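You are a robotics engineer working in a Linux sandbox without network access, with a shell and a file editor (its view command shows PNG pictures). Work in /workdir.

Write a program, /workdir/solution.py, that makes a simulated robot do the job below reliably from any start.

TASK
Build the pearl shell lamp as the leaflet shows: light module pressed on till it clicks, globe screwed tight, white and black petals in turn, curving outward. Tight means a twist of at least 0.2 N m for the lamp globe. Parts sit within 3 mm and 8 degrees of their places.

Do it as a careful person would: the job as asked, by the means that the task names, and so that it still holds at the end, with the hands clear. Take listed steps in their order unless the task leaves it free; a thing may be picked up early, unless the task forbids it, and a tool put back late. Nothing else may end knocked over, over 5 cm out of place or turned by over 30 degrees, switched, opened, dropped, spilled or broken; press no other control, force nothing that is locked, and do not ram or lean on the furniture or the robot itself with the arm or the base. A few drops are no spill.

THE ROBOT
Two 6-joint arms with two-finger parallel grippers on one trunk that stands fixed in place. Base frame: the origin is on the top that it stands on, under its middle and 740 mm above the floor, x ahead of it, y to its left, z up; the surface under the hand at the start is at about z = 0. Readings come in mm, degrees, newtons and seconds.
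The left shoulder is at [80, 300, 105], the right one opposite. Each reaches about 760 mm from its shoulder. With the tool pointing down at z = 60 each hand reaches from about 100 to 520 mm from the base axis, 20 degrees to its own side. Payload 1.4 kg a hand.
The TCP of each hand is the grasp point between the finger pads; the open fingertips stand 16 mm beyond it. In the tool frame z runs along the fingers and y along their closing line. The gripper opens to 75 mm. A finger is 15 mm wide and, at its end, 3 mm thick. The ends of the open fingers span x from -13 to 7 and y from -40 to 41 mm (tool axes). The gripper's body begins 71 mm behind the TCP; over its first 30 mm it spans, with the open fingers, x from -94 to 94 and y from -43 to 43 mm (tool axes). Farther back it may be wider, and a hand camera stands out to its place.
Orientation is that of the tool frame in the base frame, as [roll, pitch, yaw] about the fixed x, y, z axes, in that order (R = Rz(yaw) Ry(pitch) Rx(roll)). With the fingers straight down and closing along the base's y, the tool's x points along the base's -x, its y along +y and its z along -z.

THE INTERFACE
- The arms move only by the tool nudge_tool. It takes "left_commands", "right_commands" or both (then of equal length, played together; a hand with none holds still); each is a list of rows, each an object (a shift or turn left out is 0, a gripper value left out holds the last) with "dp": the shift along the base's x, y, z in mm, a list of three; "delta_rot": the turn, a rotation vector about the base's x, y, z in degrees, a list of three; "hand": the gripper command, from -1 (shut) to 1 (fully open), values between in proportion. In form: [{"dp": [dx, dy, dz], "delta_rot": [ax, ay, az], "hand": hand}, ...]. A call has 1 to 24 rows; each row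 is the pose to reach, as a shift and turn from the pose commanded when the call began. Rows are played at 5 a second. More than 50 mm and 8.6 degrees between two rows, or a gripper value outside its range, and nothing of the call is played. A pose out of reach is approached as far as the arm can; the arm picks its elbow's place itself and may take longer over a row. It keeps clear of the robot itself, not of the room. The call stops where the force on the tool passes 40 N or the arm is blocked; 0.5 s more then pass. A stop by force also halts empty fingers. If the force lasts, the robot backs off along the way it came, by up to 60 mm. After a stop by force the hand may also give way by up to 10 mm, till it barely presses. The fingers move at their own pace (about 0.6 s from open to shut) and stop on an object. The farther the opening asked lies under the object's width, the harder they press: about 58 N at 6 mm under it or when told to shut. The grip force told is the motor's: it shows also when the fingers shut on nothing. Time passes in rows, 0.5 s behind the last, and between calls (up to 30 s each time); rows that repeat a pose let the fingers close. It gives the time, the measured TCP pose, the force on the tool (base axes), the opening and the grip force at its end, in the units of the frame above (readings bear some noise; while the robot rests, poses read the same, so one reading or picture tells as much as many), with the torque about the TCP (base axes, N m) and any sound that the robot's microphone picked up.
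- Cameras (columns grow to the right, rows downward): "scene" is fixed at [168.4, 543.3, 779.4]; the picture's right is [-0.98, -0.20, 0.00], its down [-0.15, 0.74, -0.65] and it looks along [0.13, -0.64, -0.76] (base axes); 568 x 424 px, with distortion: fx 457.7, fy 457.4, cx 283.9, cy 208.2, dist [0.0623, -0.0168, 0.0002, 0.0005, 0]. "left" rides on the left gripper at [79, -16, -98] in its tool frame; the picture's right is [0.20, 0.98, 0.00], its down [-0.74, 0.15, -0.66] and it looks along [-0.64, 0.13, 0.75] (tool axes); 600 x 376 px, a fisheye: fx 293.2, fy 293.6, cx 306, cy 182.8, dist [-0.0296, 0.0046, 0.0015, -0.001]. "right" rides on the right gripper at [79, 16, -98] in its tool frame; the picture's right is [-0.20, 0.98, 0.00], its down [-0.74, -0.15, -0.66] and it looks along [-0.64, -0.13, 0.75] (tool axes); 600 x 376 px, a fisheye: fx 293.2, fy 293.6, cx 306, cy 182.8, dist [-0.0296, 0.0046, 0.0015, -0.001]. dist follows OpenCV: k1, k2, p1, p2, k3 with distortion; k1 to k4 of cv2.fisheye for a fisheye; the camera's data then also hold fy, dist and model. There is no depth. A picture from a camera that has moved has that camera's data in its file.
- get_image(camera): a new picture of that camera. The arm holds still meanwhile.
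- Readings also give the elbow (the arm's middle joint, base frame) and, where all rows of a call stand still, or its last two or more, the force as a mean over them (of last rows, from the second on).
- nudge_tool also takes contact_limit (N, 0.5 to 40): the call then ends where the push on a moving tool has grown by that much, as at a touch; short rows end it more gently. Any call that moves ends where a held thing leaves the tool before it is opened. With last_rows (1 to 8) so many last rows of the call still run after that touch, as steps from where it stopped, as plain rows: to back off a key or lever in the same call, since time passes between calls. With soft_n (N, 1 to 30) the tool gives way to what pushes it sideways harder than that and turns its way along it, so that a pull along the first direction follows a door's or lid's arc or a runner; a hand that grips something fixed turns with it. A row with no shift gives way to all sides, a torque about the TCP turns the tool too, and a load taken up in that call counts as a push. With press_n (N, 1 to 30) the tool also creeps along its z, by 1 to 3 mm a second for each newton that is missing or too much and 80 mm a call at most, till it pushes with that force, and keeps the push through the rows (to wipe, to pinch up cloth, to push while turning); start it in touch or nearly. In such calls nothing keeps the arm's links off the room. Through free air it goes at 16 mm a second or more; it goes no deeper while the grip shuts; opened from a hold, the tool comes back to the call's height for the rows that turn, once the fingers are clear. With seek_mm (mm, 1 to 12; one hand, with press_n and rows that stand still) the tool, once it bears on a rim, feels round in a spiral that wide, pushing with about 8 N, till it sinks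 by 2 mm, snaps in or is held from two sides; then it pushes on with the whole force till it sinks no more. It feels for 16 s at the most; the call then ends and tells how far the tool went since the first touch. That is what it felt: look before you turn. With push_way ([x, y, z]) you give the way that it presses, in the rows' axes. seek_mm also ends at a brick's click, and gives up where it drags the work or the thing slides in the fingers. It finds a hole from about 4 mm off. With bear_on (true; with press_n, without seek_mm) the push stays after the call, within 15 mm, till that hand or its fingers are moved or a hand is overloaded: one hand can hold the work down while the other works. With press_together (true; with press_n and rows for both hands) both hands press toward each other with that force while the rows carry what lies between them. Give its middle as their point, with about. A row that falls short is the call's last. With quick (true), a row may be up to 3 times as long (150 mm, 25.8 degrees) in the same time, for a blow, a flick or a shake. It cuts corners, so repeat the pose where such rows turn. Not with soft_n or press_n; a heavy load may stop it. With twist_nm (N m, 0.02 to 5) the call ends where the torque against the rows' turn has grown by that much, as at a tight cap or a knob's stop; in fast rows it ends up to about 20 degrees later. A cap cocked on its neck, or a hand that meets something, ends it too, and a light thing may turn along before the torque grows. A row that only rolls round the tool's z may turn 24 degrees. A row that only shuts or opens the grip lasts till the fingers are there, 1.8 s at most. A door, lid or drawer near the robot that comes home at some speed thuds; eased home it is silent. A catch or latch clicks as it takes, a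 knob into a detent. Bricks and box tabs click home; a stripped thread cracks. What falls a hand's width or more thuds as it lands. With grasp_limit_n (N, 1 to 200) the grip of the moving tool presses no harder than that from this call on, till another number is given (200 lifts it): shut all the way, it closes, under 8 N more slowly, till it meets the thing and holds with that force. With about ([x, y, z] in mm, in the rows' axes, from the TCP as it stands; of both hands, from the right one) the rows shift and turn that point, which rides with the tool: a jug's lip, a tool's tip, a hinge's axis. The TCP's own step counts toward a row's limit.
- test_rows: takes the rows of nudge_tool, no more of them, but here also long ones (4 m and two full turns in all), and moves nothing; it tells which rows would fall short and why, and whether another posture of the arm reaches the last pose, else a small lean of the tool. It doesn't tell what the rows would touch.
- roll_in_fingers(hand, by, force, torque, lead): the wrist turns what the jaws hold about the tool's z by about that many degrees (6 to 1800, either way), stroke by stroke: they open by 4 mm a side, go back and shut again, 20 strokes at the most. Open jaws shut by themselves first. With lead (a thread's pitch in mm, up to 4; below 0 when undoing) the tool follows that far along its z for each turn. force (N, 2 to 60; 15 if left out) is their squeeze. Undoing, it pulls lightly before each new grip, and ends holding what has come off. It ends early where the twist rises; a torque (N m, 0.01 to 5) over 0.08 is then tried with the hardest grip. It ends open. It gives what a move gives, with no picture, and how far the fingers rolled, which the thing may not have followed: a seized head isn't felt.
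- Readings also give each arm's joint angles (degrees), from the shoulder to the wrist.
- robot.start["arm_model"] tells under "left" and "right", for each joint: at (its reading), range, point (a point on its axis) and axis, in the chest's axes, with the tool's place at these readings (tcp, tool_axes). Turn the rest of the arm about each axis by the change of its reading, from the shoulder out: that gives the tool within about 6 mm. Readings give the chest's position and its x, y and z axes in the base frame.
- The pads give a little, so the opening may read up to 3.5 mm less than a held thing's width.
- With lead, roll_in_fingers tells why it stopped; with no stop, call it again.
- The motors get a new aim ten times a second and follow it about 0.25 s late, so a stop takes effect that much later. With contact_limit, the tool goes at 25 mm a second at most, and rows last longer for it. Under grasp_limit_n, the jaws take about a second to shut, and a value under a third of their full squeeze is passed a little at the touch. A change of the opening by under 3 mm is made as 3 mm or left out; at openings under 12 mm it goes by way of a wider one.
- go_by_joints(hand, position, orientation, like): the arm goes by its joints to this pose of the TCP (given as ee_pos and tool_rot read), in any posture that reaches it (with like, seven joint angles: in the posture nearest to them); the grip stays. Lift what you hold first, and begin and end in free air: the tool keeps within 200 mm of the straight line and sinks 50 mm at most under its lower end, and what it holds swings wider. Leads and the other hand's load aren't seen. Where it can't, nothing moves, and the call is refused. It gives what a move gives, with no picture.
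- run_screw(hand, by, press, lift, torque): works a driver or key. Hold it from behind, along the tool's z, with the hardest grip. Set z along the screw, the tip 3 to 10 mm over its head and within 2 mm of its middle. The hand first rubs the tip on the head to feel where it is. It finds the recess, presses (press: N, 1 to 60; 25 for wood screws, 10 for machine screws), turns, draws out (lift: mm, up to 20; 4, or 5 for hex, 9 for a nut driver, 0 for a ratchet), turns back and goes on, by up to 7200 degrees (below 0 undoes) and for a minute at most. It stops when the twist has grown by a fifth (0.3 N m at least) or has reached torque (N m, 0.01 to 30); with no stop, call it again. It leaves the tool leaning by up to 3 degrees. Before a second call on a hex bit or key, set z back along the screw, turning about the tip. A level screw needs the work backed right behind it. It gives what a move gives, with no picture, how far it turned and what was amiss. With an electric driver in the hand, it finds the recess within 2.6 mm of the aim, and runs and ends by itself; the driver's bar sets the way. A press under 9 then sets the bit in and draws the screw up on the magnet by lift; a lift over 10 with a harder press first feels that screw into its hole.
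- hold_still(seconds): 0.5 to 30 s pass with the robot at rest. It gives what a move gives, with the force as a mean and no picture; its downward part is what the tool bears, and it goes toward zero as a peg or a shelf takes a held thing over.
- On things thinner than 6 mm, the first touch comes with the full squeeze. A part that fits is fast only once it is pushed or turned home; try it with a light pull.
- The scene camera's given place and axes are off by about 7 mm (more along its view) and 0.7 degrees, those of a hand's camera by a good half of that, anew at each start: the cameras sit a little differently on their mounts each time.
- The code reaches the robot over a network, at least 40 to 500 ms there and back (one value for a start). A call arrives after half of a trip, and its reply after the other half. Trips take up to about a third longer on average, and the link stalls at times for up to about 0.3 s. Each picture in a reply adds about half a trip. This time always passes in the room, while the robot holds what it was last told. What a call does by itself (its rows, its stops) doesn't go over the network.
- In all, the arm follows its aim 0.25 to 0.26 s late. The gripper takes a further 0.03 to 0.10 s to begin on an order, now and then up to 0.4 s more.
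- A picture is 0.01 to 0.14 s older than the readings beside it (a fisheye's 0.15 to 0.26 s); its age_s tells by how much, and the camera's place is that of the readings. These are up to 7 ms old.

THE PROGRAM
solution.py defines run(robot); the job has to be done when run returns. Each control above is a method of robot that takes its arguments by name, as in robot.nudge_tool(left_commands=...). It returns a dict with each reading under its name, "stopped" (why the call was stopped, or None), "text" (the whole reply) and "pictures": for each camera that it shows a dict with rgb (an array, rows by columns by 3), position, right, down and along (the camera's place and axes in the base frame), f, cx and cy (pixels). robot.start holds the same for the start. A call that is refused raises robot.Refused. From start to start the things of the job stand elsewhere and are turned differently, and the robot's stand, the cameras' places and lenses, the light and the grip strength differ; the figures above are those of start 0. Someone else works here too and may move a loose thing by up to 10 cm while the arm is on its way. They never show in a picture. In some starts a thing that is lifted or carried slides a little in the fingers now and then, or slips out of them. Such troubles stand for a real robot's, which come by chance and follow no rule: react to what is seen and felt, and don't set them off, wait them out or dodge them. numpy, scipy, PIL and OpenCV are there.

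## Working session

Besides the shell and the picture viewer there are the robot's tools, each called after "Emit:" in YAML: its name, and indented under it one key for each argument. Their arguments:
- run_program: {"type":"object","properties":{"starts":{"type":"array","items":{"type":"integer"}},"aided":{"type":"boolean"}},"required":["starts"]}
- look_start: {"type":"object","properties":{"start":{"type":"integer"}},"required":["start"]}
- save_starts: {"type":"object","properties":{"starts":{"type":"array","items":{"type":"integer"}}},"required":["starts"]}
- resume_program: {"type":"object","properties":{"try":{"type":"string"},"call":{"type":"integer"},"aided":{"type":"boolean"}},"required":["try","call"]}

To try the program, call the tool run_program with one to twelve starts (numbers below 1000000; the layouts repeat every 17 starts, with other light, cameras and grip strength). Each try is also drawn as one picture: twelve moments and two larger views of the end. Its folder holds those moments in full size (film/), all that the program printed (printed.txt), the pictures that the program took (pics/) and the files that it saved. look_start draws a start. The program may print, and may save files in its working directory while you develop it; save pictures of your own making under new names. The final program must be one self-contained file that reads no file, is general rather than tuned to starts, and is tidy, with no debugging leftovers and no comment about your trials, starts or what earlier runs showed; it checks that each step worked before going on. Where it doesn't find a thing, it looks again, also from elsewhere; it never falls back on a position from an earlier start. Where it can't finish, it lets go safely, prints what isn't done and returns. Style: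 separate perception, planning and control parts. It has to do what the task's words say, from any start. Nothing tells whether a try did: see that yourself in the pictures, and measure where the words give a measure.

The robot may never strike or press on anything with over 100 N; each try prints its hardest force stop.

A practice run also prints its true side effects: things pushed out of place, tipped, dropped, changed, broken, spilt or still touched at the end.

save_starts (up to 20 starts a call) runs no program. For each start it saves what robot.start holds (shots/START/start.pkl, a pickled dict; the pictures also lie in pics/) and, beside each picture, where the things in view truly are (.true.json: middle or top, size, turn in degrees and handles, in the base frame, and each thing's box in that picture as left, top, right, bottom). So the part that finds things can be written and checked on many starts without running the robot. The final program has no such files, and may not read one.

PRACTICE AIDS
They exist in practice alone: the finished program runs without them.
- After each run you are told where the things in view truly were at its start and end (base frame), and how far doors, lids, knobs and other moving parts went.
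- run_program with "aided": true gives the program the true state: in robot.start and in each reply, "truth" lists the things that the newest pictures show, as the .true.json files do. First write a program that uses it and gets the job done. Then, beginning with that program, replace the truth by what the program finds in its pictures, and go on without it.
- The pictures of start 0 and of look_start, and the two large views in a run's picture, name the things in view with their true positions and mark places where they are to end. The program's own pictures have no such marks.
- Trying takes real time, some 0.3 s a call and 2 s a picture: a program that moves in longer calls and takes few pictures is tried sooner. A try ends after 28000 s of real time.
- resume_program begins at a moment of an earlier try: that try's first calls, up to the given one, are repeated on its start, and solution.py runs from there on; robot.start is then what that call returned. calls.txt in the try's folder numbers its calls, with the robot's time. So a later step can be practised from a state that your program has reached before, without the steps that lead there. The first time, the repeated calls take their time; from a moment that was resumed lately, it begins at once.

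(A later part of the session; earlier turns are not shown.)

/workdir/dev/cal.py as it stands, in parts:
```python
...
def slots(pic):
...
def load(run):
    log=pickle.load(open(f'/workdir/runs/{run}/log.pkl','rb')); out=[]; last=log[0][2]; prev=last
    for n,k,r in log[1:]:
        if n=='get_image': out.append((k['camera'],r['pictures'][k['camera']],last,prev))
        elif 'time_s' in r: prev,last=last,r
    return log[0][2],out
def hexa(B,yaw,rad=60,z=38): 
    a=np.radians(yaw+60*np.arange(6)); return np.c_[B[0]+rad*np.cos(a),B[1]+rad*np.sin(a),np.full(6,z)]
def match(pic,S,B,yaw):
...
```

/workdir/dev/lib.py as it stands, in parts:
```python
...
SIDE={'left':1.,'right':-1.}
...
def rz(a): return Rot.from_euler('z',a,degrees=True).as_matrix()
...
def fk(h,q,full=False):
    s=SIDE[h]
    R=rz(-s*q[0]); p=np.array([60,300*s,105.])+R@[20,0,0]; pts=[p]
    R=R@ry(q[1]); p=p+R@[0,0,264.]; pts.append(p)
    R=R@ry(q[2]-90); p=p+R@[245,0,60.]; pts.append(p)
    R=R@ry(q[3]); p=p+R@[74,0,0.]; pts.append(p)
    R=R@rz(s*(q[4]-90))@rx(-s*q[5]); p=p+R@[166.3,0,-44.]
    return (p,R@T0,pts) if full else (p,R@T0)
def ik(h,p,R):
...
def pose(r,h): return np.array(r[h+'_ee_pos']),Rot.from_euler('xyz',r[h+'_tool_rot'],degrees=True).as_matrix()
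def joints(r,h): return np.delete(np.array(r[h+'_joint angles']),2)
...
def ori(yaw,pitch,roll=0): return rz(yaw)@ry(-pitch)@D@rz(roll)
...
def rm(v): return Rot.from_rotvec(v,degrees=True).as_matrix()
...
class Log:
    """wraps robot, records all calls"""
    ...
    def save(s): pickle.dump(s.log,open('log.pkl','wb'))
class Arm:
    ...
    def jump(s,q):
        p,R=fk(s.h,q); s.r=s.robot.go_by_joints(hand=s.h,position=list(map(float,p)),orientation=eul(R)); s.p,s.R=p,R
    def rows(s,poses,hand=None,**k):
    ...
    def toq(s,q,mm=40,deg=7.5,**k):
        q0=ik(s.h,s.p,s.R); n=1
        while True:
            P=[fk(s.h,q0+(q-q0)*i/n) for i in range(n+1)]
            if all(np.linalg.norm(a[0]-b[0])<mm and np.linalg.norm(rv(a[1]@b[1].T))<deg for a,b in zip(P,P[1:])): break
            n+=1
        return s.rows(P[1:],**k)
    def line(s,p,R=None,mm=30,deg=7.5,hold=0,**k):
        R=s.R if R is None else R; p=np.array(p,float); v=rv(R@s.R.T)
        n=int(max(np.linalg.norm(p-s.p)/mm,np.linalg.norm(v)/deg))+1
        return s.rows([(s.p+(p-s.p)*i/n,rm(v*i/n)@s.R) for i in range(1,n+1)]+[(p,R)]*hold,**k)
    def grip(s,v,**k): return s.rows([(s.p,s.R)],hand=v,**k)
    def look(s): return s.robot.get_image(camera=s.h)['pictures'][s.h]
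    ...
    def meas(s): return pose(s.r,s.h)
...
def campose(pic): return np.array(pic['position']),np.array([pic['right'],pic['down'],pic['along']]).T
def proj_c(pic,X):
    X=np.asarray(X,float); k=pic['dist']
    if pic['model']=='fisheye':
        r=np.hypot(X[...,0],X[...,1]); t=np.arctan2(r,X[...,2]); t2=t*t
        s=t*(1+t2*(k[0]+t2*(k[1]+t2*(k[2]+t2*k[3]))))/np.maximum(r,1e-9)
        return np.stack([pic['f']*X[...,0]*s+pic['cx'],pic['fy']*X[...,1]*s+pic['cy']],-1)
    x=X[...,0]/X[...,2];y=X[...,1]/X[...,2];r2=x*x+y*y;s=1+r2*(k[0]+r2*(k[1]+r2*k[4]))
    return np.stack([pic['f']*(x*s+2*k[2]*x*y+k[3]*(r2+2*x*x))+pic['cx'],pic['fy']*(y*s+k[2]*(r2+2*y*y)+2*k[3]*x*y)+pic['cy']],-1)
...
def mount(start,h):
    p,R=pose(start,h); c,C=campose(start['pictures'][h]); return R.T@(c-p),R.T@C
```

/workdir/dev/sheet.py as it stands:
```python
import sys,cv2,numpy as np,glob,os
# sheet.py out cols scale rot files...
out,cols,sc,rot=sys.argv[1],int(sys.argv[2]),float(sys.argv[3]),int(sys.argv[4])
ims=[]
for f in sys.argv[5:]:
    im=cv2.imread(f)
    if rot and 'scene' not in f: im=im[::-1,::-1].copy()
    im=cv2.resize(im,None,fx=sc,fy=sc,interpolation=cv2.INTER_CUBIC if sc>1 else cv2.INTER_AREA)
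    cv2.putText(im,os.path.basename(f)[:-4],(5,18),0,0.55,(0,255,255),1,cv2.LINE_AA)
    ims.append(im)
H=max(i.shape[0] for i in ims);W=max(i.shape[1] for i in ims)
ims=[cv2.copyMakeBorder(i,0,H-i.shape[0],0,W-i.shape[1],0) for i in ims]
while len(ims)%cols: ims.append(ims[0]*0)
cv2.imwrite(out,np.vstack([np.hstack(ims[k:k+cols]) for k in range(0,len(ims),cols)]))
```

```bash
cd /workdir/dev; cat > cal2.py <<'E'
from cal import *
def fkx(h,q,geo=None):
    return fk(h,q)
def grav(h,q):
    # rough gravity torques about each joint axis (N m) with guessed masses
    p,R,J=fk(h,q,True); s=SIDE[h]
    R1=rz(-s*q[0]); ay=R1@[0,1,0]; d=(J[3]-J[2])/74
    ax=[np.array([0,0,-s]),ay,ay,ay,s*np.cross(d,ay),-s*R[:,2]]
    pt=[J[0],J[0],J[1],J[2],J[3],J[3]]
    M=[((J[0]+J[1])/2,1.2,1),((J[1]+J[2])/2,1.0,2),((J[2]+J[3])/2,0.45,3),(J[3]+35*R[:,2],0.4,4),(p-95*R[:,2]-35*R[:,0],0.6,5)]
    return np.array([sum(np.cross(c-pt[j],[0,0,-9.81*m])@ax[j] for c,m,k in M if k>=j)/1000 for j in range(6)])
def model(h,d,x,mt):
    q=d['q']+x[:6]+x[12:18]*d['g']+x[18:24]*np.tanh(d['g']/0.05)+x[24:30]*d['dir']
    p,R=fk(h,q); return p+R@(mt[0]+x[6:9]),R@rm(x[9:12])@mt[1]
def prep(run):
    st,V=load(run); t=[t for t in st['truth'] if t['name']=='lamp base'][0]; B=np.array(t['centre']); out={}
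    _,data=pickle.load(open(f'/workdir/runs/{run}/cal.pkl','rb'))
    for h in SIDE:
        mt=mount(st,h)
        def mk(pic,r,prev,idx,uv):
            c,C=campose(pic); R=C@mt[1].T; u,_,vt=np.linalg.svd(R); R=u@vt; p,R2=pose(r,h)
            q=ik(h,p,R2); return dict(pic=pic,q=q,g=grav(h,q),dir=np.sign(q-joints(prev,h)),idx=idx,uv=uv)
        Ds=[mk(*d[1:]) for d in data if d[0]==h]; H=hexa(B,t['yaw'])
        def f(x):
            x=np.r_[x,np.zeros(18)]; o=[]
            for d in Ds:
                c,C=model(h,d,x,mt); o.append((proj_c(d['pic'],(H[d['idx']]-c)@C)-d['uv']).ravel())
            return np.concatenate(o+[x[:12]/10])
        x=np.r_[least_squares(f,np.zeros(12)).x,np.zeros(18)]
        Ds=[]
        for hh,pic,r,prev in V:
            if hh!=h: continue
            d=mk({k:v for k,v in pic.items() if k!='rgb'},r,prev,None,None); c,C=model(h,d,x,mt)
            p2=dict(pic,position=c,right=C[:,0],down=C[:,1],along=C[:,2]); S=slots(pic)
            m=match(p2,S,B,t['yaw']) if len(S) else []
            if len(m)<4: continue
            d['idx']=[b[0] for b in m]; d['uv']=np.array([b[1] for b in m])
            s=least_squares(lambda y:(proj_c(pic,(H[d['idx']]-c-y[:3])@(rm(y[3:])@C))-d['uv']).ravel(),np.zeros(6))
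            if np.sqrt(np.mean(s.fun**2))<0.4: Ds.append(d)
        out[h]=(mt,Ds)
    return B,t['yaw'],out
if __name__=='__main__':
  np.set_printoptions(precision=2,suppress=True,linewidth=200)
  for run in sys.argv[1:]:
    B,yaw,out=prep(run); pickle.dump((B,yaw,out),open(f'/workdir/runs/{run}/cal2.pkl','wb'))
    for name,free in (('off+mount',range(12)),('+grav',range(18)),('+gsign',range(24)),('+dir',range(30))):
        free=list(free); n=len(free)
        def f(y,pr=True):
            o=[]; H=hexa(B+np.r_[y[-5:-3],0],yaw+y[-3],60+y[-2],38+y[-1])
            for i,h in enumerate(SIDE):
                x=np.zeros(30); x[free]=y[i*n:i*n+n]; mt,Ds=out[h]
                for d in Ds:
                    c,C=model(h,d,x,mt); o.append((proj_c(d['pic'],(H[d['idx']]-c)@C)-d['uv']).ravel())
            return np.concatenate(o+([y[:-5]/5,y[-5:-2]/0.3] if pr else []))
        s=least_squares(f,np.zeros(2*n+5)); y=s.x
        print(run,name,[len(out[h][1]) for h in SIDE],'rms',np.sqrt(np.mean(f(y,False)**2)).round(2),'base',y[-5:])
        for i in range(2): print('    ',' | '.join(str(y[i*n+k:i*n+k+6]) for k in range(0,n,6)))
E
time python3 cal2.py 006_start13 006_start30
```

```text
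006_start13 off+mount [26, 19] rms 1.59 base [-2.66  1.81  1.31  0.52  3.65]
     [-0.38 -0.19  1.03  0.63  1.57 -1.31] | [-9.06  1.63 -1.15  0.78  0.59  0.37]
     [-0.71  0.02  1.21 -0.01 -0.58  2.92] | [ 1.22  0.65 -6.11 -1.07 -0.07  1.87]
006_start13 +grav [26, 19] rms 1.51 base [-1.65  0.56  1.25  0.38 -3.98]
     [-0.1   1.03  0.35  0.04  1.7  -0.88] | [-5.76  0.89  3.9   0.39 -0.06  0.59] | [ 0.   -0.08  0.13  0.65  0.48 -1.74]
     [-0.87 -0.02  3.59 -0.85 -0.52  2.79] | [ 2.65  0.77 -1.82 -1.06 -0.32  1.9 ] | [ 0.    0.02 -0.33  0.84  1.15 12.29]
006_start13 +gsign [26, 19] rms 1.4 base [-1.64  0.76  1.19  0.41 -5.74]
     [-0.13  1.27  0.76 -0.27  1.68 -0.94] | [-5.06  0.81  4.11  0.29 -0.28  0.64] | [-0.   -0.08 -0.03  0.34 -0.41 -0.53] | [-0.   -0.21  0.76  0.27  0.26 -0.2 ]
     [-0.78  0.13  1.46  0.61 -0.46  2.77] | [ 4.46  0.96  1.16 -1.05 -0.66  1.98] | [ 0.    0.01 -0.26  0.97  0.8   0.54] | [-0.    0.13  1.46 -1.22  0.19  1.34]
006_start13 +dir [26, 19] rms 1.17 base [-1.39  0.75  1.05  0.38 -3.3 ]
     [-0.12  1.08  0.19  0.88  1.73 -1.08] | [-5.15  0.76  5.73  0.26 -0.14  0.89] | [ 0.   -0.05 -0.05  0.56 -0.31 -0.54] | [-0.   -0.    0.19  0.15  0.14  0.26] | [-0.14  0.12  0.09 -0.12 -0.31 -0.21]
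     [-0.79 -0.29  2.01 -0.21 -0.46  2.76] | [ 3.25  0.73  0.81 -1.13 -0.48  2.12] | [ 0.    0.11 -0.47  1.11  0.6   0.31] | [-0.   -0.29  2.01 -0.45  0.17  1.43] | [-0.04 -0.23 -0.06 -0.1  -0.09 -0.32]
006_start30 off+mount [26, 17] rms 2.53 base [-3.3   1.96  0.1   0.78  9.09]
     [-0.17 -0.1  -2.13  3.82  1.93 -3.3 ] | [ 6.39  1.08 -1.12  1.03 -0.9  -0.78]
     [-1.16 -0.17 -1.65  3.39 -0.88  6.84] | [12.5   5.11 -1.3  -0.21 -1.35 -0.46]
006_start30 +grav [26, 17] rms 2.48 base [-2.45  0.94 -0.02  0.86  7.84]
     [-0.03  0.99  1.37  2.69  2.02 -3.1 ] | [ 8.35  0.63 -3.64  0.78 -1.31 -0.56] | [ 0.   -0.16 -0.55  0.26 -1.9   5.28]
     [-1.32 -0.9  -5.01  4.06 -0.84  7.07] | [11.46  5.2   0.9  -0.07 -1.03 -0.75] | [ 0.    0.09  0.59 -0.31  1.19 -4.44]
006_start30 +gsign [26, 17] rms 2.45 base [-2.48  0.85  0.07  0.89 10.09]
     [-0.03  0.46  0.19  3.14  2.01 -2.91] | [ 8.32  0.51 -3.7   0.75 -1.24 -0.48] | [-0.   -0.15 -0.46  0.66 -1.66 -1.24] | [-0.    0.46  0.19 -0.25 -0.07  0.65]
     [-1.33 -0.54 -2.7   0.05 -0.85  7.06] | [10.94  5.13 -0.27 -0.07 -0.95 -0.77] | [-0.    0.1   0.65 -0.48  0.85 -0.31] | [ 0.   -0.54 -2.7   4.17  0.01 -0.52]
006_start30 +dir [26, 17] rms 1.74 base [-1.58  0.33  0.17  0.02  7.68]
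     [ 0.11  0.89 -0.87  2.25  2.   -1.93] | [ 4.81  0.12 -3.67  0.38 -0.78  0.34] | [-0.   -0.23  0.08 -0.38 -1.01 -1.57] | [-0.    0.89 -0.87  0.02 -0.04 -0.15] | [-0.4  -0.19 -0.1   0.17  0.35  0.09]
     [-1.08  0.49 -3.09  0.11 -0.77  5.88] | [10.45  4.16 -0.49 -0.33 -0.91  0.01] | [-0.   -0.08  0.74 -0.55  1.16  0.2 ] | [ 0.    0.49 -3.09  3.85  0.08 -0.17] | [-0.24  0.23  0.02  0.21  0.17  0.98]
real	0m18.251s
user	0m24.880s
sys	0m0.197s
```

```bash
cd /workdir; cat >> dev/lib.py <<'E'
def harness(main):
    def run(robot):
        import sys,contextlib,traceback
        robot=Log(robot); np.set_printoptions(precision=2,suppress=True,linewidth=200)
        with open('out.txt','w') as f, contextlib.redirect_stdout(f):
            try: main(robot)
            except Exception: traceback.print_exc(file=f); traceback.print_exc()
            finally: robot.save()
    return run
def thing(r,name): return [t for t in r['truth'] if name in t['name']]
E
cat > solution.py <<'E'
import sys; sys.path.insert(0,'/workdir/dev')
from lib import *
def main(robot):
    B=np.array(thing(robot.start,'base')[0]['centre'])
    h='left'; a=Arm(robot,h)
    R=ori(-45,0); p=B*[1,1,0]+rz(-45)@[10,0,125]; q0=ik(h,p,R); print(q0)
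    a.toq(q0); a.jump(q0)
    for j in range(6):
        amp=1.5 if j<3 else 4
        for f in (1,.75,.5,.25,0,-.25,-.5,-1,-.5,-.25,0,.25,.5,0):
            q=q0.copy(); q[j]+=amp*f
            a.rows([fk(h,q)]); a.look()
            print(j,amp*f,a.q-q0,a.r['left_ft_force'],a.r['left_moment'])
    # look at the other gripper
    b=Arm(robot,'right')
    a.toq(ik(h,np.array([330,110,200.]),ori(-70,40)))
    for p,R in (([400,-100,150],ori(20,20)),([400,-100,160],ori(20,20,90)),([400,-100,160],ori(20,20,-90)),([400,-60,200],ori(60,70))):
        b.toq(ik('right',np.array(p,float),R)); a.look(); b.look()
    b.grip(-1); a.look(); b.look(); b.grip(0); b.look()
run=harness(main)
E
```

```text
(no output)
```

Emit:
run_program:
  starts: [30]
  aided: true

```text
start 30: the program ran to its end; ended at 185 s after 189 calls; force stops 0; side effects: none; picture: runs/007_start30/film.png
truly, at the start (base frame, mm): lamp base middle [305.0, 54.0, 31.0], turned 174.0 degrees; lamp battery middle [284.0, 215.0, 20.0], turned 153.0 degrees; white shell petal middle [224.0, 383.0, 10.0], turned -22.0 degrees; white shell petal middle [424.0, 452.0, 10.0], turned -48.0 degrees; white shell petal middle [402.0, 309.0, 10.0], turned 171.0 degrees; black shell petal middle [461.0, -212.0, 10.0], turned 29.0 degrees; black shell petal middle [319.0, -314.0, 10.0], turned -163.0 degrees; black shell petal middle [317.0, -126.0, 10.0], turned -12.0 degrees; light module middle [199.0, -139.0, 12.0], turned 4.0 degrees; lamp globe middle [127.0, 92.0, 29.0], turned 127.0 degrees; leaflet middle [632.0, 174.0, 133.0], turned -86.0 degrees; polished half shell middle [670.0, -350.0, 6.0], turned -90.0 degrees; polished half shell middle [610.0, -500.0, 6.0], turned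 -20.0 degrees
truly, at the end (base frame, mm): lamp base middle [305.0, 54.0, 31.0], turned 174.0 degrees; lamp battery middle [284.0, 215.0, 20.0], turned 153.0 degrees; white shell petal middle [224.0, 383.0, 10.0], turned -22.0 degrees; white shell petal middle [424.0, 452.0, 10.0], turned -48.0 degrees; white shell petal middle [402.0, 309.0, 10.0], turned 171.0 degrees; black shell petal middle [461.0, -212.0, 10.0], turned 29.0 degrees; black shell petal middle [319.0, -314.0, 10.0], turned -163.0 degrees; black shell petal middle [317.0, -126.0, 10.0], turned -12.0 degrees; light module middle [199.0, -139.0, 12.0], turned 4.0 degrees; lamp globe middle [127.0, 92.0, 29.0], turned 127.0 degrees; leaflet middle [632.0, 174.0, 133.0], turned -86.0 degrees; polished half shell middle [670.0, -350.0, 6.0], turned -90.0 degrees
```

```bash
cd /workdir/dev; cat > cal3.py <<'E'
from cal2 import *
np.set_printoptions(precision=2,suppress=True,linewidth=200)
st,V=load('007_start30'); B=np.array([305,54,31.]); H=hexa(B,174,60,40); h='left'; mt=mount(st,h)
ref=None; k=0
for j in range(6):
  amp=1.5 if j<3 else 4
  for f in (1,.75,.5,.25,0,-.25,-.5,-1,-.5,-.25,0,.25,.5,0):
    hh,pic,r,prev=V[k]; k+=1
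    m=match(pic,slots(pic),B,174); idx=[b[0] for b in m]; uv=np.array([b[1] for b in m])
    q=ik(h,*pose(r,h)); p,R=fk(h,q); c=p+R@mt[0]; C=R@mt[1]
    if ref is None:
        def g(y): 
            return (proj_c(pic,(H[idx]-c-R@y[:3])@(R@rm(y[3:])@mt[1]))-uv).ravel()
        y=least_squares(g,np.zeros(6)).x; ref=(mt[0]+y[:3],rm(y[3:])@mt[1]); q0=ik(h,B*[1,1,0]+rz(-45)@[10,0,125],ori(-45,0))
    def g(y):
        p,R=fk(h,q+y); return np.r_[(proj_c(pic,(H[idx]-p-R@ref[0])@(R@ref[1]))-uv).ravel(),y*0.3]
    s=least_squares(g,np.zeros(6))
    print(j,'%5.2f'%(amp*f),'meas',q-q0,'true-meas',s.x,len(idx),np.array(r['left_ft_force']))
E
python3 cal3.py | sed 's/  */ /g'; cd ../runs/007_start30/pics; python3 /workdir/dev/sheet.py /workdir/view/a.png 3 1 1 $(ls *_left.png | tail -5) $(ls *_right.png | tail -2|head -1)
```

```text
0 1.50 meas [ 1.42 -0.09 -0.27 -0.04 -0.2 0.32] true-meas [ 0. 0. -0. 0. 0. 0.] 4 [-5.1 4.4 -2.2]
0 1.12 meas [ 1.17 0.12 -0.07 0.05 -0.2 0.37] true-meas [ 0.19 0.04 -0.13 0.14 -0.01 -0.07] 6 [ 2.3 -4. 2.3]
0 0.75 meas [ 0.76 0.23 -0.46 0.02 -0.2 0.26] true-meas [ 0.22 -0.06 -0.08 0.02 -0.08 -0.09] 4 [-5. 5.3 -2.8]
0 0.38 meas [ 0.43 0.23 -0.13 0.1 -0.2 0.23] true-meas [ 0.31 -0. -0.01 0.02 0.14 0.21] 5 [ 5. -5.5 1.7]
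0 0.00 meas [ 0.05 0.19 -0.09 -0. -0.2 0.25] true-meas [ 0.24 -0.11 -0. -0.02 -0.04 -0.05] 4 [-3.4 2.3 -1.2]
0 -0.38 meas [-0.45 0.28 -0.66 0.19 -0.2 0.15] true-meas [ 0.2 -0.05 -0.14 0.09 -0.11 -0.11] 4 [-7.1 5.7 -2.3]
0 -0.75 meas [-0.76 0.22 -0.56 0.24 -0.2 0.14] true-meas [ 0.19 -0.05 -0.04 0.01 -0.1 -0.09] 4 [ 3.3 -3.3 1.8]
0 -1.50 meas [-1.5 0.12 -0.14 0.12 -0.2 0.1 ] true-meas [ 0.21 -0.03 -0.11 0.01 -0.14 -0.09] 4 [ 2.1 -1.2 1.7]
0 -0.75 meas [-0.92 0.22 -0.43 0.21 -0.2 0.08] true-meas [-0.06 -0.08 -0.04 -0.01 -0.06 -0.01] 4 [-2.1 2.2 -1.7]
0 -0.38 meas [-0.47 0.27 -0.59 0.32 -0.2 0.13] true-meas [-0.06 -0.03 -0.06 0.01 -0.01 -0.03] 4 [ 3.2 -1.2 0.5]
0 0.00 meas [-0. 0.22 -0.37 0.24 -0.2 0.1 ] true-meas [-0.03 -0.06 -0. 0.01 0.01 0.09] 4 [ 4.7 -3.5 2.1]
0 0.38 meas [ 0.35 0.27 -0.73 0.36 -0.2 0.15] true-meas [ 0.01 -0.03 0.03 -0.02 0.02 0.02] 4 [-0.7 0.5 -0.2]
0 0.75 meas [ 0.7 0.22 -0.55 0.32 -0.2 0.1 ] true-meas [-0.04 -0.06 0.04 -0.06 0.03 0. ] 4 [ 3.3 -3.1 1.7]
0 0.00 meas [ 0.1 0.12 -0.17 0.15 -0.2 0.1 ] true-meas [ 0.2 -0.01 -0.15 0.07 -0.1 -0.1 ] 4 [ 0.2 -1.4 -0.6]
1 1.50 meas [ 0.05 1.23 0.25 0.12 -0.11 0.15] true-meas [ 0.39 -0.05 -0.17 0.12 0.2 0.27] 5 [-5.3 3.5 -1.7]
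1 1.12 meas [-0.01 1.38 -0.25 0.27 -0.21 0.19] true-meas [ 0.32 -0. -0.14 0.05 0.17 0.1 ] 5 [-0.4 0. 0. ]
1 0.75 meas [ 0.05 1.29 -0.29 0.2 -0.11 0.15] true-meas [ 0.26 0.05 -0.17 0.09 0.08 0.19] 5 [ 3.6 -3.8 1.1]
1 0.38 meas [-0. 0.97 -0.35 0.18 -0.2 0.1 ] true-meas [ 0.2 -0.04 -0.07 0.07 0.01 0.07] 5 [ 4.2 -6.2 2.2]
1 0.00 meas [ 0.17 0.34 -0.03 0.2 -0.1 0.17] true-meas [ 0.13 0.03 -0.11 0. 0.08 0.11] 5 [ 4.9 -4.1 1.3]
1 -0.38 meas [ 0.17 0.22 -0.34 0.22 -0.2 0.17] true-meas [ 0.01 0.05 -0.12 0.02 -0.02 -0.08] 4 [ 1.7 -1.2 -1. ]
1 -0.75 meas [ 0.03 -0.09 -0.42 0.31 -0.2 0.13] true-meas [ 0.17 -0.03 -0. -0.08 0. -0.02] 4 [ 2.2 -2.3 -1.4]
1 -1.50 meas [ 0.09 -0.79 -0.5 0.29 -0.1 0.09] true-meas [ 0.1 0.02 -0.05 -0.02 -0.12 -0.02] 4 [ 0.2 -0.5 -2.3]
1 -0.75 meas [ 0.12 -0.64 -0.29 0.23 -0.1 0.22] true-meas [ 0.08 -0.06 -0.04 0.04 -0.11 -0.13] 4 [-4.9 5. -2.4]
1 -0.38 meas [ 0.05 -0.63 -0.02 0.15 -0.1 0.15] true-meas [ 0.2 -0.05 -0.11 0.15 -0.01 0.07] 5 [ 0.7 -0.7 1.6]
1 0.00 meas [ 0.17 -0.12 -0.07 0.19 -0.1 0.17] true-meas [ 0.1 -0.12 -0.03 0.05 0.04 0.1 ] 5 [-3.1 3.5 -0.9]
1 0.38 meas [ 0.1 0.09 0.19 0.02 -0.1 0.2 ] true-meas [ 0.21 -0.1 -0.09 0.07 0.08 0.08] 5 [-5.3 4.7 -2.9]
1 0.75 meas [ 0.05 0.75 -0.21 0.17 -0.1 0.15] true-meas [ 0.21 -0.06 -0.16 0.03 0.01 0.07] 5 [-5.6 4.1 -2.8]
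1 0.00 meas [-0.09 0.31 0.06 0.03 -0.2 0.11] true-meas [ 0.28 0.12 -0.23 0.1 0.07 0.07] 5 [ 0.3 -2. -1.9]
2 1.50 meas [-0.04 0.15 1.26 0.19 -0.11 0.16] true-meas [ 0.22 0.23 -0.23 0.2 0. 0.02] 6 [ 3.6 -4.4 1.7]
2 1.12 meas [-0.03 0.27 0.51 0.22 -0.1 0.17] true-meas [ 0.17 0.18 -0.48 0.27 -0.07 -0.01] 6 [-4. 2.8 -1.9]
2 0.75 meas [-0.11 0.41 0.01 0.28 -0.2 0.09] true-meas [ 0.18 -0.03 -0.25 0.1 -0.06 -0.03] 6 [-3.6 2.7 -1.4]
2 0.38 meas [-0.09 0.39 -0.09 0.31 -0.2 0.11] true-meas [ 0.2 -0.01 -0.19 0.04 0.02 0. ] 5 [-2.9 3.1 -2.8]
2 0.00 meas [-0.05 0.37 -0.54 0.28 -0.2 0.15] true-meas [ 0.09 0.01 -0.16 0.04 -0.1 -0.16] 4 [-3. 2.5 -2.2]
2 -0.38 meas [-0.16 0.33 -0.62 0.18 -0.2 0.14] true-meas [ 0.2 -0.04 -0.04 0.04 -0.07 -0.1 ] 4 [-1.2 1.1 -2.6]
2 -0.75 meas [-0.12 0.44 -1.41 0.27 -0.2 0.08] true-meas [ 0.17 -0.05 0.18 0.05 -0.09 -0.05] 4 [ 2.1 -2.8 0.9]
2 -1.50 meas [-0. 0.38 -1.73 0.25 -0.1 0.1 ] true-meas [ 0.05 0.02 -0. 0.06 -0.19 -0.07] 4 [ 0.4 -0.5 -2.6]
2 -0.75 meas [ 0.01 0.29 -1.39 0.2 -0.1 0.11] true-meas [ 0.07 -0.03 -0.05 -0.02 -0.12 -0.01] 4 [ 2. -2.7 1. ]
2 -0.38 meas [ 0.14 0.26 -0.77 0.21 -0.1 0.14] true-meas [-0.02 0.02 -0.02 0.01 -0.05 -0.02] 4 [ 6.6 -4.9 2.7]
2 0.00 meas [ 0.07 -0. 0.19 0.11 -0.2 0.07] true-meas [-0.02 0.1 -0.19 0.15 -0.06 -0.03] 6 [ 5.1 -4.6 1.3]
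2 0.38 meas [ 0.07 0.06 0.16 0.18 -0.2 0.07] true-meas [-0.04 0.02 -0.15 0.09 -0.08 -0.04] 6 [ 0.2 -0.6 -0.8]
2 0.75 meas [ 0.1 0.02 0.67 0.01 -0.1 0.1 ] true-meas [ 0.02 0.08 -0.36 0.24 -0.06 0.01] 6 [-4.5 3.9 -2.5]
2 0.00 meas [-0. 0. -0.1 0.09 -0.2 0.1 ] true-meas [ 0.09 -0.11 -0.03 -0.05 -0.01 -0.03] 4 [-2.4 2.4 -1.3]
3 4.00 meas [ 0.19 0.01 0.2 3.09 -0.11 0.09] true-meas [-0.19 -0.07 -0.12 0.34 -0.17 -0.13] 6 [ 2.9 -2.1 0.8]
3 3.00 meas [ 0.16 0.04 0.07 3.5 -0.11 0.06] true-meas [-0.03 0.11 -0.4 0.01 -0. 0.07] 6 [ 1.3 -0.9 1.1]
3 2.00 meas [ 0.07 -0.04 0.26 2.28 -0.11 0.07] true-meas [ 0.04 0.1 -0.28 -0.07 -0.07 -0.07] 6 [ 5.5 -4.1 1.7]
3 1.00 meas [ 0.11 0.02 -0.11 1.59 -0.11 0.11] true-meas [ 0.01 -0.06 -0.12 0.04 -0.04 -0.03] 6 [-2.7 3.7 -2.1]
3 0.00 meas [ 0.1 -0.06 0.25 0.21 -0.1 0.1 ] true-meas [ 0.06 0.02 -0.1 -0.16 -0.02 0.04] 5 [ 3.7 -3.1 1.5]
3 -1.00 meas [ 0.14 -0.09 0.08 -0.7 -0.1 0.14] true-meas [ 0. -0.08 -0.05 0.01 -0.06 -0.03] 4 [-0.2 2.4 -0.6]
3 -2.00 meas [ 0.18 0. -0.07 -1.63 -0.09 0.18] true-meas [-0.01 -0.08 0.04 0.02 -0.06 -0.07] 4 [ 1.9 -0.9 2. ]
3 -4.00 meas [ 0.05 0. 0.21 -3.52 -0.09 0.15] true-meas [ 0.07 -0.05 0.02 -0.01 -0.16 -0.08] 4 [-4.2 3.9 -2.6]
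3 -2.00 meas [ 0.12 -0.06 0.25 -2.59 -0.09 0.12] true-meas [ 0.01 0.03 0.14 0.08 -0.13 -0.04] 4 [ 2.9 -2.4 2.2]
3 -1.00 meas [ 0.08 -0.03 0.16 -1.64 -0.1 0.08] true-meas [ 0.08 -0.06 -0. 0.12 -0.07 -0.01] 4 [ 1.7 -2.6 1.3]
3 0.00 meas [ 0.11 -0.09 -0.01 -0.39 -0.1 0.11] true-meas [ 0.03 -0.07 0.02 0.2 -0.07 -0.05] 4 [-0.4 0.3 -1.8]
3 1.00 meas [ 0.2 0.09 -0.6 1.01 -0.1 0.1 ] true-meas [-0.08 -0. -0.21 0.17 -0.08 -0.05] 6 [-2.3 1.7 -0.3]
3 2.00 meas [ 0.21 0.12 -0.79 2.17 -0.11 0.11] true-meas [-0.06 -0.05 -0.23 0.22 -0.02 -0.03] 6 [-4.1 5.5 -2.5]
3 0.00 meas [ 0.07 0.29 -0.93 1.24 -0.1 0.07] true-meas [ 0.11 -0.03 -0.2 -0.03 -0.01 0.12] 5 [-5.4 5.3 -1.9]
4 4.00 meas [-0.11 0.31 -0.86 0.66 3. 0.09] true-meas [ 0.28 -0.07 -0.18 0.23 0.22 -0.37] 4 [ 0.9 -0.9 1. ]
4 3.00 meas [-0.08 0.26 -0.81 0.67 3.4 0.12] true-meas [ 0.32 0.05 -0.37 0.28 0.01 -0.33] 4 [-4.7 5.3 -1.8]
4 2.00 meas [-0.13 0.16 -0.32 0.47 2.3 0.07] true-meas [ 0.36 0.01 -0.08 0.05 0.04 0.12] 5 [ 1. -2.1 0.1]
4 1.00 meas [-0.03 0.2 -0.15 0.36 1.4 0.07] true-meas [ 0.23 -0.02 0.04 0.01 0.04 0.09] 5 [ 1.2 -2.2 0. ]
4 0.00 meas [ 0.06 0.16 -0.36 0.2 0.5 0.06] true-meas [ 0.06 -0. -0.12 0.06 -0.19 -0. ] 4 [-3.2 2.9 -1.5]
4 -1.00 meas [ 0.11 0.14 0.05 0.11 -0.5 0.11] true-meas [ 0.01 0.19 -0.36 0.35 -0.01 -0.01] 6 [ 4.6 -5.3 2.3]
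4 -2.00 meas [ 0.09 0.1 -0.02 0.11 -1.4 0.09] true-meas [ 0.06 0.07 -0.24 0.19 -0.07 0.05] 6 [-1.6 2.2 -2.9]
4 -4.00 meas [ 0.06 0.1 -0.02 0.11 -3.6 0.06] true-meas [-0.06 0.09 -0.15 0.21 -0.1 -0. ] 6 [ 2.5 -2.3 0.5]
4 -2.00 meas [-0.02 0.13 0.18 0.18 -2.7 0.08] true-meas [ 0.15 0.22 -0.33 0.28 0.08 0.12] 6 [ 6.5 -5.8 1.7]
4 -1.00 meas [ 0. 0.13 -0.17 0.13 -1.6 0.1 ] true-meas [ 0.19 -0.01 -0.08 0.01 0.26 0.14] 5 [-3.1 2.3 -1.3]
4 0.00 meas [-0.05 0.03 0.17 -0.01 -0.8 0.05] true-meas [ 0.12 0.19 -0.38 0.31 0.08 -0. ] 6 [ 1.1 -2. -0.2]
4 1.00 meas [0.08 0.06 0.08 0.06 0.4 0.08] true-meas [ 0.12 0.03 -0.12 0.08 0.17 0.08] 5 [-0.5 -1.1 -1.6]
4 2.00 meas [ 0.01 -0.01 0.26 0.05 1.4 0.11] true-meas [ 0.21 0.04 -0.11 0.09 0.25 0.04] 5 [ 5.8 -5.3 2.5]
4 0.00 meas [ 0.07 0.12 -0.35 0.14 0.5 0.07] true-meas [ 0.04 -0.05 -0.12 0.01 -0.08 -0.03] 4 [-4.2 4.8 -2.4]
5 4.00 meas [0.06 0.07 0. 0.04 0.29 3.06] true-meas [ 0.05 -0.11 0.04 -0.09 0.07 0.28] 5 [ 3.7 -3.5 1.9]
5 3.00 meas [ 0.05 0.09 -0.21 0.23 0.19 3.45] true-meas [ 0.05 -0.07 -0.02 -0.17 0.04 -0.07] 5 [-2.9 3.6 -2.6]
5 2.00 meas [ 0.17 -0.01 0.14 0.08 0.19 2.67] true-meas [-0.08 -0.01 -0.07 -0.04 0. -0.22] 5 [ 4.4 -3.8 1.8]
5 1.00 meas [ 0.23 -0.23 0.73 -0.19 0.19 2.03] true-meas [-0.07 0.15 -0.28 0.2 0.02 -0.19] 6 [ 4.1 -3.7 -0.1]
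5 0.00 meas [ 0.1 -0.34 0.77 -0.22 0.2 0.8 ] true-meas [ 0.08 0.12 -0.24 0.2 0.02 -0.09] 6 [ 3.6 -4.6 0.6]
5 -1.00 meas [ 0.16 -0.31 0.74 -0.23 0.2 -0.24] true-meas [ 0.01 0. -0.12 0.17 -0.03 -0.19] 6 [ 1.9 -3.6 1.5]
5 -2.00 meas [ 0.19 -0.34 0.65 -0.21 0.2 -1.21] true-meas [ 0.14 0.07 -0.26 0.2 0.2 0.07] 5 [-3.2 2.6 -2.1]
5 -4.00 meas [ 0.27 -0.26 0.38 -0.12 0.2 -3.03] true-meas [ 0.07 -0.03 -0.16 0.18 0.18 -0.06] 5 [-2.1 4.2 -3. ]
5 -2.00 meas [ 0.14 -0.21 0.3 -0.09 0.1 -2.66] true-meas [ 0.13 -0.06 -0.11 0.13 0.12 0.21] 5 [-1.6 1.6 -1.7]
5 -1.00 meas [ 0.26 -0.27 0.35 -0.18 0.2 -1.44] true-meas [ 0.08 0.05 -0.21 0.21 0.16 0.26] 5 [ 2.6 -3. 1.6]
5 0.00 meas [ 0.22 -0.3 0.64 -0.24 0.2 -0.38] true-meas [ 0.14 -0.06 -0.07 0.1 0.19 0.2 ] 5 [ 2.4 -1.5 2.5]
5 1.00 meas [ 0.23 -0.28 0.47 -0.19 0.2 0.63] true-meas [-0.03 -0.06 -0.09 0.04 -0.05 0.01] 5 [-3.4 3.6 -2.5]
5 2.00 meas [ 0.16 -0.25 0.35 -0.1 0.2 1.66] true-meas [ 0. -0.08 0.03 -0.08 -0.08 -0.08] 5 [ 1.6 -0.9 0.7]
5 0.00 meas [ 0.2 -0.28 0.49 -0.21 0.2 0.9 ] true-meas [ 0.05 -0.06 -0.07 0.06 0.02 -0.11] 5 [ 1.9 -2.5 1.7]
```

View /workdir/view/a.png

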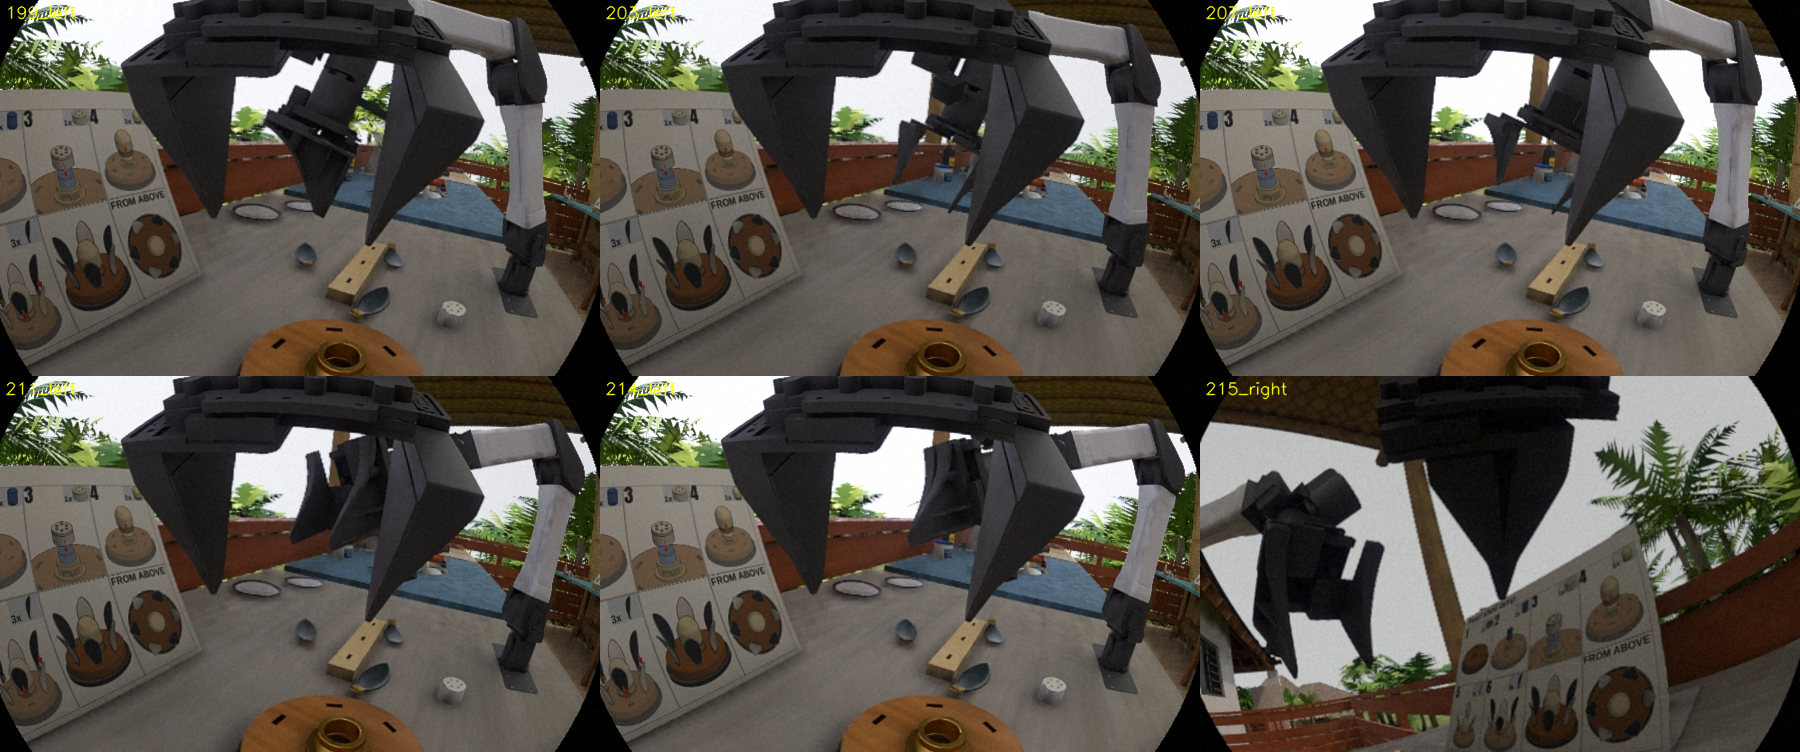

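```bash
cd /workdir/dev; cat > cal4.py <<'E'
from cal2 import *
np.set_printoptions(precision=2,suppress=True,linewidth=200)
for run in ('007_start30','006_start13'):
  st,V=load(run); h='left'; mt=mount(st,h); E=[]
  for hh,pic,r,prev in V:
    if hh!=h: continue
    c,C=campose(pic); R=Rot.from_matrix(C@mt[1].T).as_matrix(); p=c-R@mt[0]
    E.append(np.r_[ik(h,p,R)-ik(h,*pose(r,h)),p-pose(r,h)[0],pic['age_s']])
  E=np.array(E); print(E[:8]); print(E.std(0))
E
python3 cal4.py; cat > ../solution.py <<'E'
import sys,time; sys.path.insert(0,'/workdir/dev')
from lib import *
def main(robot):
    B=np.array(thing(robot.start,'base')[0]['centre'])
    h='left'; a=Arm(robot,h)
    R=ori(-45,0); p=B*[1,1,0]+rz(-45)@[10,0,125]; q0=ik(h,p,R); print(q0)
    def s(t): print(t,a.r['time_s'],ik(h,*a.meas)-ik(h,a.p,a.R),a.meas[0]-a.p,a.r['left_ft_force'])
    a.toq(q0); s('move')
    for i in range(3): a.r=robot.hold_still(seconds=0.5); s('hold')
    for i in range(4): a.rows([(a.p,a.R)]); s('row')
    for i in range(2): a.rows([(a.p,a.R)]*8); s('rows8')
    for d in ([1,0,0],[1,0,0],[1,0,0],[-1,0,0],[-1,0,0],[0,1,0],[0,1,0],[0,-2,0],[0,0,-2],[0,0,-2],[0,0,5],[10,0,0],[-20,0,0],[0,20,0],[0,0,-20]):
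        a.line(a.p+d); s(str(d))
    for d in ([10,0,0],[-20,0,0],[0,-20,0],[0,0,20]):
        a.line(a.p+d,hold=4); s('hold4'+str(d))
    for d in ([10,0,0],[-20,0,0],[0,20,0],[0,0,-20]):
        a.line(a.p+d,mm=2); s('slow'+str(d))
    a.line(a.p+[-100,50,0],a.R@rz(30)); s('long')
    for i in range(3): a.rows([(a.p,a.R)]); s('row')
    a.jump(q0); s('jump')
    for i in range(3): a.rows([(a.p,a.R)]); s('row')
run=harness(main)
E
```

```text
[[ 0.17  0.13 -0.11  0.1  -0.04  0.11 -0.92 -0.85 -0.32  0.17]
 [ 0.01 -0.02 -0.08  0.01 -0.04  0.01  0.04 -0.29  0.39  0.16]
 [ 0.12  0.01 -0.05  0.   -0.06  0.14 -0.63 -0.86  0.14  0.16]
 [ 0.04 -0.14  0.2  -0.2  -0.03  0.11 -0.29 -0.35 -0.08  0.17]
 [ 0.09  0.02 -0.05 -0.02 -0.03  0.08 -0.3  -0.69  0.05  0.18]
 [ 0.08 -0.06  0.    0.05 -0.03  0.05 -0.59 -0.25  0.41  0.19]
 [ 0.06 -0.05 -0.   -0.03 -0.03  0.06 -0.29 -0.42  0.25  0.17]
 [ 0.1  -0.   -0.06 -0.03 -0.01  0.1  -0.25 -0.74  0.2   0.18]]
[0.04 0.06 0.1  0.12 0.09 0.09 0.41 0.43 0.28 0.01]
[[-0.2  -0.13  0.17 -0.25 -0.62 -0.37  0.24 -0.77  0.46  0.23]
 [-0.07  0.24 -0.21  0.3  -0.02 -1.23  0.75 -0.07 -0.35  0.22]
 [-0.   -0.1  -0.02 -0.2  -0.18  0.85  0.67 -0.55  0.93  0.23]
 [-0.16 -0.16  0.1  -0.07  0.35 -0.56  1.7   1.12  0.64  0.22]
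 [-0.82  0.05  0.01 -0.1  -0.46 -1.48  1.67 -0.03 -0.09  0.24]
 [-0.38 -0.08  0.09 -0.22 -0.31  0.42  0.37 -0.06  0.04  0.23]
 [-0.2   0.08 -0.2   0.63  0.6  -0.42 -0.36  3.58  0.28  0.23]
 [-0.34  0.1  -0.06 -0.12 -0.78 -1.06  1.06 -0.99  0.68  0.22]]
[0.22 0.15 0.16 0.41 0.65 0.91 1.1  1.61 0.61 0.01]
```

Emit:
run_program:
  starts: [30]
  aided: true

```text
start 30: the program ran to its end; ended at 63 s after 41 calls; force stops 0; side effects: none; picture: runs/008_start30/film.png
truly, at the start (base frame, mm): lamp base middle [305.0, 54.0, 31.0], turned 174.0 degrees; lamp battery middle [284.0, 215.0, 20.0], turned 153.0 degrees; white shell petal middle [224.0, 383.0, 10.0], turned -22.0 degrees; white shell petal middle [424.0, 452.0, 10.0], turned -48.0 degrees; white shell petal middle [402.0, 309.0, 10.0], turned 171.0 degrees; black shell petal middle [461.0, -212.0, 10.0], turned 29.0 degrees; black shell petal middle [319.0, -314.0, 10.0], turned -163.0 degrees; black shell petal middle [317.0, -126.0, 10.0], turned -12.0 degrees; light module middle [199.0, -139.0, 12.0], turned 4.0 degrees; lamp globe middle [127.0, 92.0, 29.0], turned 127.0 degrees; leaflet middle [632.0, 174.0, 133.0], turned -86.0 degrees; polished half shell middle [670.0, -350.0, 6.0], turned -90.0 degrees; polished half shell middle [610.0, -500.0, 6.0], turned -20.0 degrees
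truly, at the end (base frame, mm): lamp base middle [305.0, 54.0, 31.0], turned 174.0 degrees; lamp battery middle [284.0, 215.0, 20.0], turned 153.0 degrees; white shell petal middle [224.0, 383.0, 10.0], turned -22.0 degrees; white shell petal middle [424.0, 452.0, 10.0], turned -48.0 degrees; white shell petal middle [402.0, 309.0, 10.0], turned 171.0 degrees; black shell petal middle [461.0, -212.0, 10.0], turned 29.0 degrees; black shell petal middle [319.0, -314.0, 10.0], turned -163.0 degrees; black shell petal middle [317.0, -126.0, 10.0], turned -12.0 degrees; light module middle [199.0, -139.0, 12.0], turned 4.0 degrees; lamp globe middle [146.0, 164.0, 29.0], turned 165.0 degrees; polished half shell middle [670.0, -350.0, 6.0], turned -90.0 degrees; polished half shell middle [610.0, -500.0, 6.0], turned -20.0 degrees; leaflet middle [632.0, 174.0, 133.0], turned -86.0 degrees
```

```bash
cd /workdir; cat runs/008*/out.txt | sed 's/  */ /g'
```

```text
[45.1 29.72 66.98 83.3 90. 0.1 ]
move 2.1 [ 0.16 -0.44 0.53 -0.39 -0.4 0.76] [-2.27 -1.63 0.4 ] [-4.9, 5.4, -3.4]
hold 3.6 [ 0.3 -0.41 0.43 -0.12 -0.1 0.7 ] [-2.77 -1.03 0.8 ] [-4.4, 4.9, -3.4]
hold 5.0 [ 0.31 -0.39 0.37 -0.08 -0.1 0.71] [-2.77 -1.13 0.9 ] [-4.8, 3.2, -1.7]
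hold 6.4 [ 0.3 -0.37 0.34 -0.07 -0.1 0.7 ] [-2.67 -1.13 0.9 ] [-5.1, 3.2, -1.5]
row 7.6 [ 0.3 -0.37 0.34 -0.07 -0.1 0.7 ] [-2.67 -1.13 0.9 ] [-4.8, 3.4, -2.0]
row 8.8 [ 0.29 -0.35 0.31 -0.06 -0.1 0.69] [-2.57 -1.13 0.9 ] [-4.1, 3.1, -1.6]
row 10.0 [ 0.3 -0.33 0.28 -0.05 -0.1 0.7 ] [-2.57 -1.23 0.9 ] [-3.4, 3.1, -1.5]
row 11.2 [ 0.3 -0.34 0.31 -0.08 -0.1 0.7 ] [-2.57 -1.23 0.8 ] [-1.6, 3.2, -1.3]
rows8 13.8 [ 0.29 -0.32 0.28 -0.07 -0.1 0.69] [-2.47 -1.23 0.8 ] [-1.5, 3.2, -0.8]
rows8 16.4 [ 0.29 -0.32 0.28 -0.07 -0.1 0.69] [-2.47 -1.23 0.8 ] [-1.4, 2.8, -0.9]
[1, 0, 0] 17.5 [ 0.23 -0.12 0.03 -0.01 -0.1 0.73] [-1.67 -1.53 0.6 ] [-5.0, 4.3, -2.4]
[1, 0, 0] 18.6 [ 0.18 -0.39 0.48 0.01 -0.1 0.58] [-2.67 0.07 0.6 ] [-3.2, 2.5, -2.9]
[1, 0, 0] 19.8 [ 0.19 -0.49 0.39 -0.1 -0.1 0.59] [-2.17 -0.53 1.4 ] [-5.6, 4.5, -2.7]
[-1, 0, 0] 20.9 [ 0.11 -0.22 0.12 0.01 -0.1 0.41] [-1.27 -0.53 0.9 ] [0.6, -1.6, 2.3]
[-1, 0, 0] 22.1 [ 0.18 -0.02 -0.23 0.16 -0.1 0.38] [-1.07 -1.33 1.1 ] [-0.6, -0.2, -0.6]
[0, 1, 0] 23.2 [ 0.2 0.07 -0.16 0.19 -0.1 0.5 ] [-1.47 -1.23 0.3 ] [3.9, -3.5, 1.9]
[0, 1, 0] 24.3 [ 0.2 0.25 -0.37 0.32 -0.1 0.5 ] [-1.27 -1.43 0.1 ] [4.1, -5.0, 2.0]
[0, -2, 0] 25.4 [ 0.09 -0.18 0.35 0.03 -0.1 0.29] [-1.77 0.27 -0.2 ] [-2.2, 2.7, -3.4]
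[0, 0, -2] 26.6 [ 0.06 -0.01 0.03 0.28 -0.1 0.36] [-1.57 0.27 0.2 ] [3.8, -3.7, 1.9]
[0, 0, -2] 27.8 [ 0.03 0.1 -0.25 0.35 -0.1 0.33] [-0.87 -0.13 0.6 ] [2.2, -1.9, 1.8]
[0, 0, 5] 28.9 [ 0.03 -0.13 0.19 -0.55 -0.1 0.33] [ 0.63 -1.63 -0.3 ] [-4.2, 5.1, -3.3]
[10, 0, 0] 30.0 [ 0.23 -0.44 0.45 -0.71 -0.1 0.73] [-0.77 -2.53 0.5 ] [-4.9, 4.7, -2.8]
[-20, 0, 0] 31.2 [ 0.04 0.1 0.06 0.64 -0.11 -0.56] [-2.07 1.97 -0.3 ] [4.0, -4.9, 2.4]
[0, 20, 0] 32.3 [ 0.24 0.27 -0.12 0.55 -0.1 0.84] [-2.87 -0.43 -0.6 ] [3.2, -4.8, 2.0]
[0, 0, -20] 33.5 [ 0.2 0.28 -0.21 1.04 -0.09 0.7 ] [-3.87 0.97 0.1 ] [4.1, -4.6, 1.5]
hold4[10, 0, 0] 35.4 [ 0.15 -0.25 0.04 -0.19 -0.11 0.55] [-0.67 -1.63 1.1 ] [-5.6, 4.1, -1.5]
hold4[-20, 0, 0] 37.4 [ 0.17 0.42 -0.29 0.17 -0.1 -0.23] [-0.37 -1.13 -1.1 ] [5.2, -3.9, 1.1]
hold4[0, -20, 0] 39.3 [ 0.13 -0.39 0.5 -0.52 -0.19 -0.27] [-0.77 -0.83 -0. ] [-4.6, 5.3, -1.4]
hold4[0, 0, 20] 41.2 [ 0.18 -0.14 0.23 -0.49 -0.19 -0.22] [-0.27 -1.83 -0.4 ] [-3.8, 4.5, -2.3]
slow[10, 0, 0] 43.4 [ 0.09 -0.43 0.5 -0.48 -0.19 0.49] [-1.07 -1.03 0.3 ] [-5.3, 4.7, -2.6]
slow[-20, 0, 0] 46.5 [-0.19 0.11 0.05 0.23 -0.22 -0.59] [-0.07 1.47 -0.6 ] [5.0, -4.1, 2.1]
slow[0, 20, 0] 49.7 [ 0.05 0.52 -0.38 0.25 -0.11 0.45] [-0.27 -1.13 -1.2 ] [4.4, -5.2, 2.0]
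slow[0, 0, -20] 52.9 [ 0.02 0.14 -0.11 0.27 -0.11 0.42] [-0.97 -0.03 -0.1 ] [3.6, -4.1, 2.0]
long 54.6 [-0.13 0.58 -0.28 0.47 -0.21 0.97] [-1.17 0.37 -0.7 ] [1.7, -2.9, 0.7]
row 55.8 [-0.06 0.54 -0.18 0.33 -0.23 0.44] [-0.97 0.17 -1. ] [1.8, -3.8, 1.2]
row 56.9 [-0.07 0.52 -0.16 0.33 -0.23 0.43] [-0.97 0.27 -1. ] [1.6, -3.5, 1.1]
row 58.0 [-0.07 0.52 -0.16 0.33 -0.23 0.43] [-0.97 0.27 -1. ] [2.3, -3.2, 1.3]
jump 59.7 [-0. -0.18 0.1 -1.11 -0.12 -1.2 ] [ 3.43 -2.63 -0.1 ] [-4.5, 4.6, -2.4]
row 60.8 [-0.05 -0.15 0.03 -0.08 -0.1 -0.55] [0.43 0.17 0.7 ] [-4.2, 5.2, -1.9]
row 62.0 [-0.05 -0.15 0.03 -0.08 -0.1 -0.55] [0.43 0.17 0.7 ] [-4.1, 4.0, -2.2]
row 63.1 [-0.05 -0.11 -0.03 -0.06 -0.1 -0.55] [0.53 0.07 0.7 ] [-4.2, 4.5, -3.2]
```

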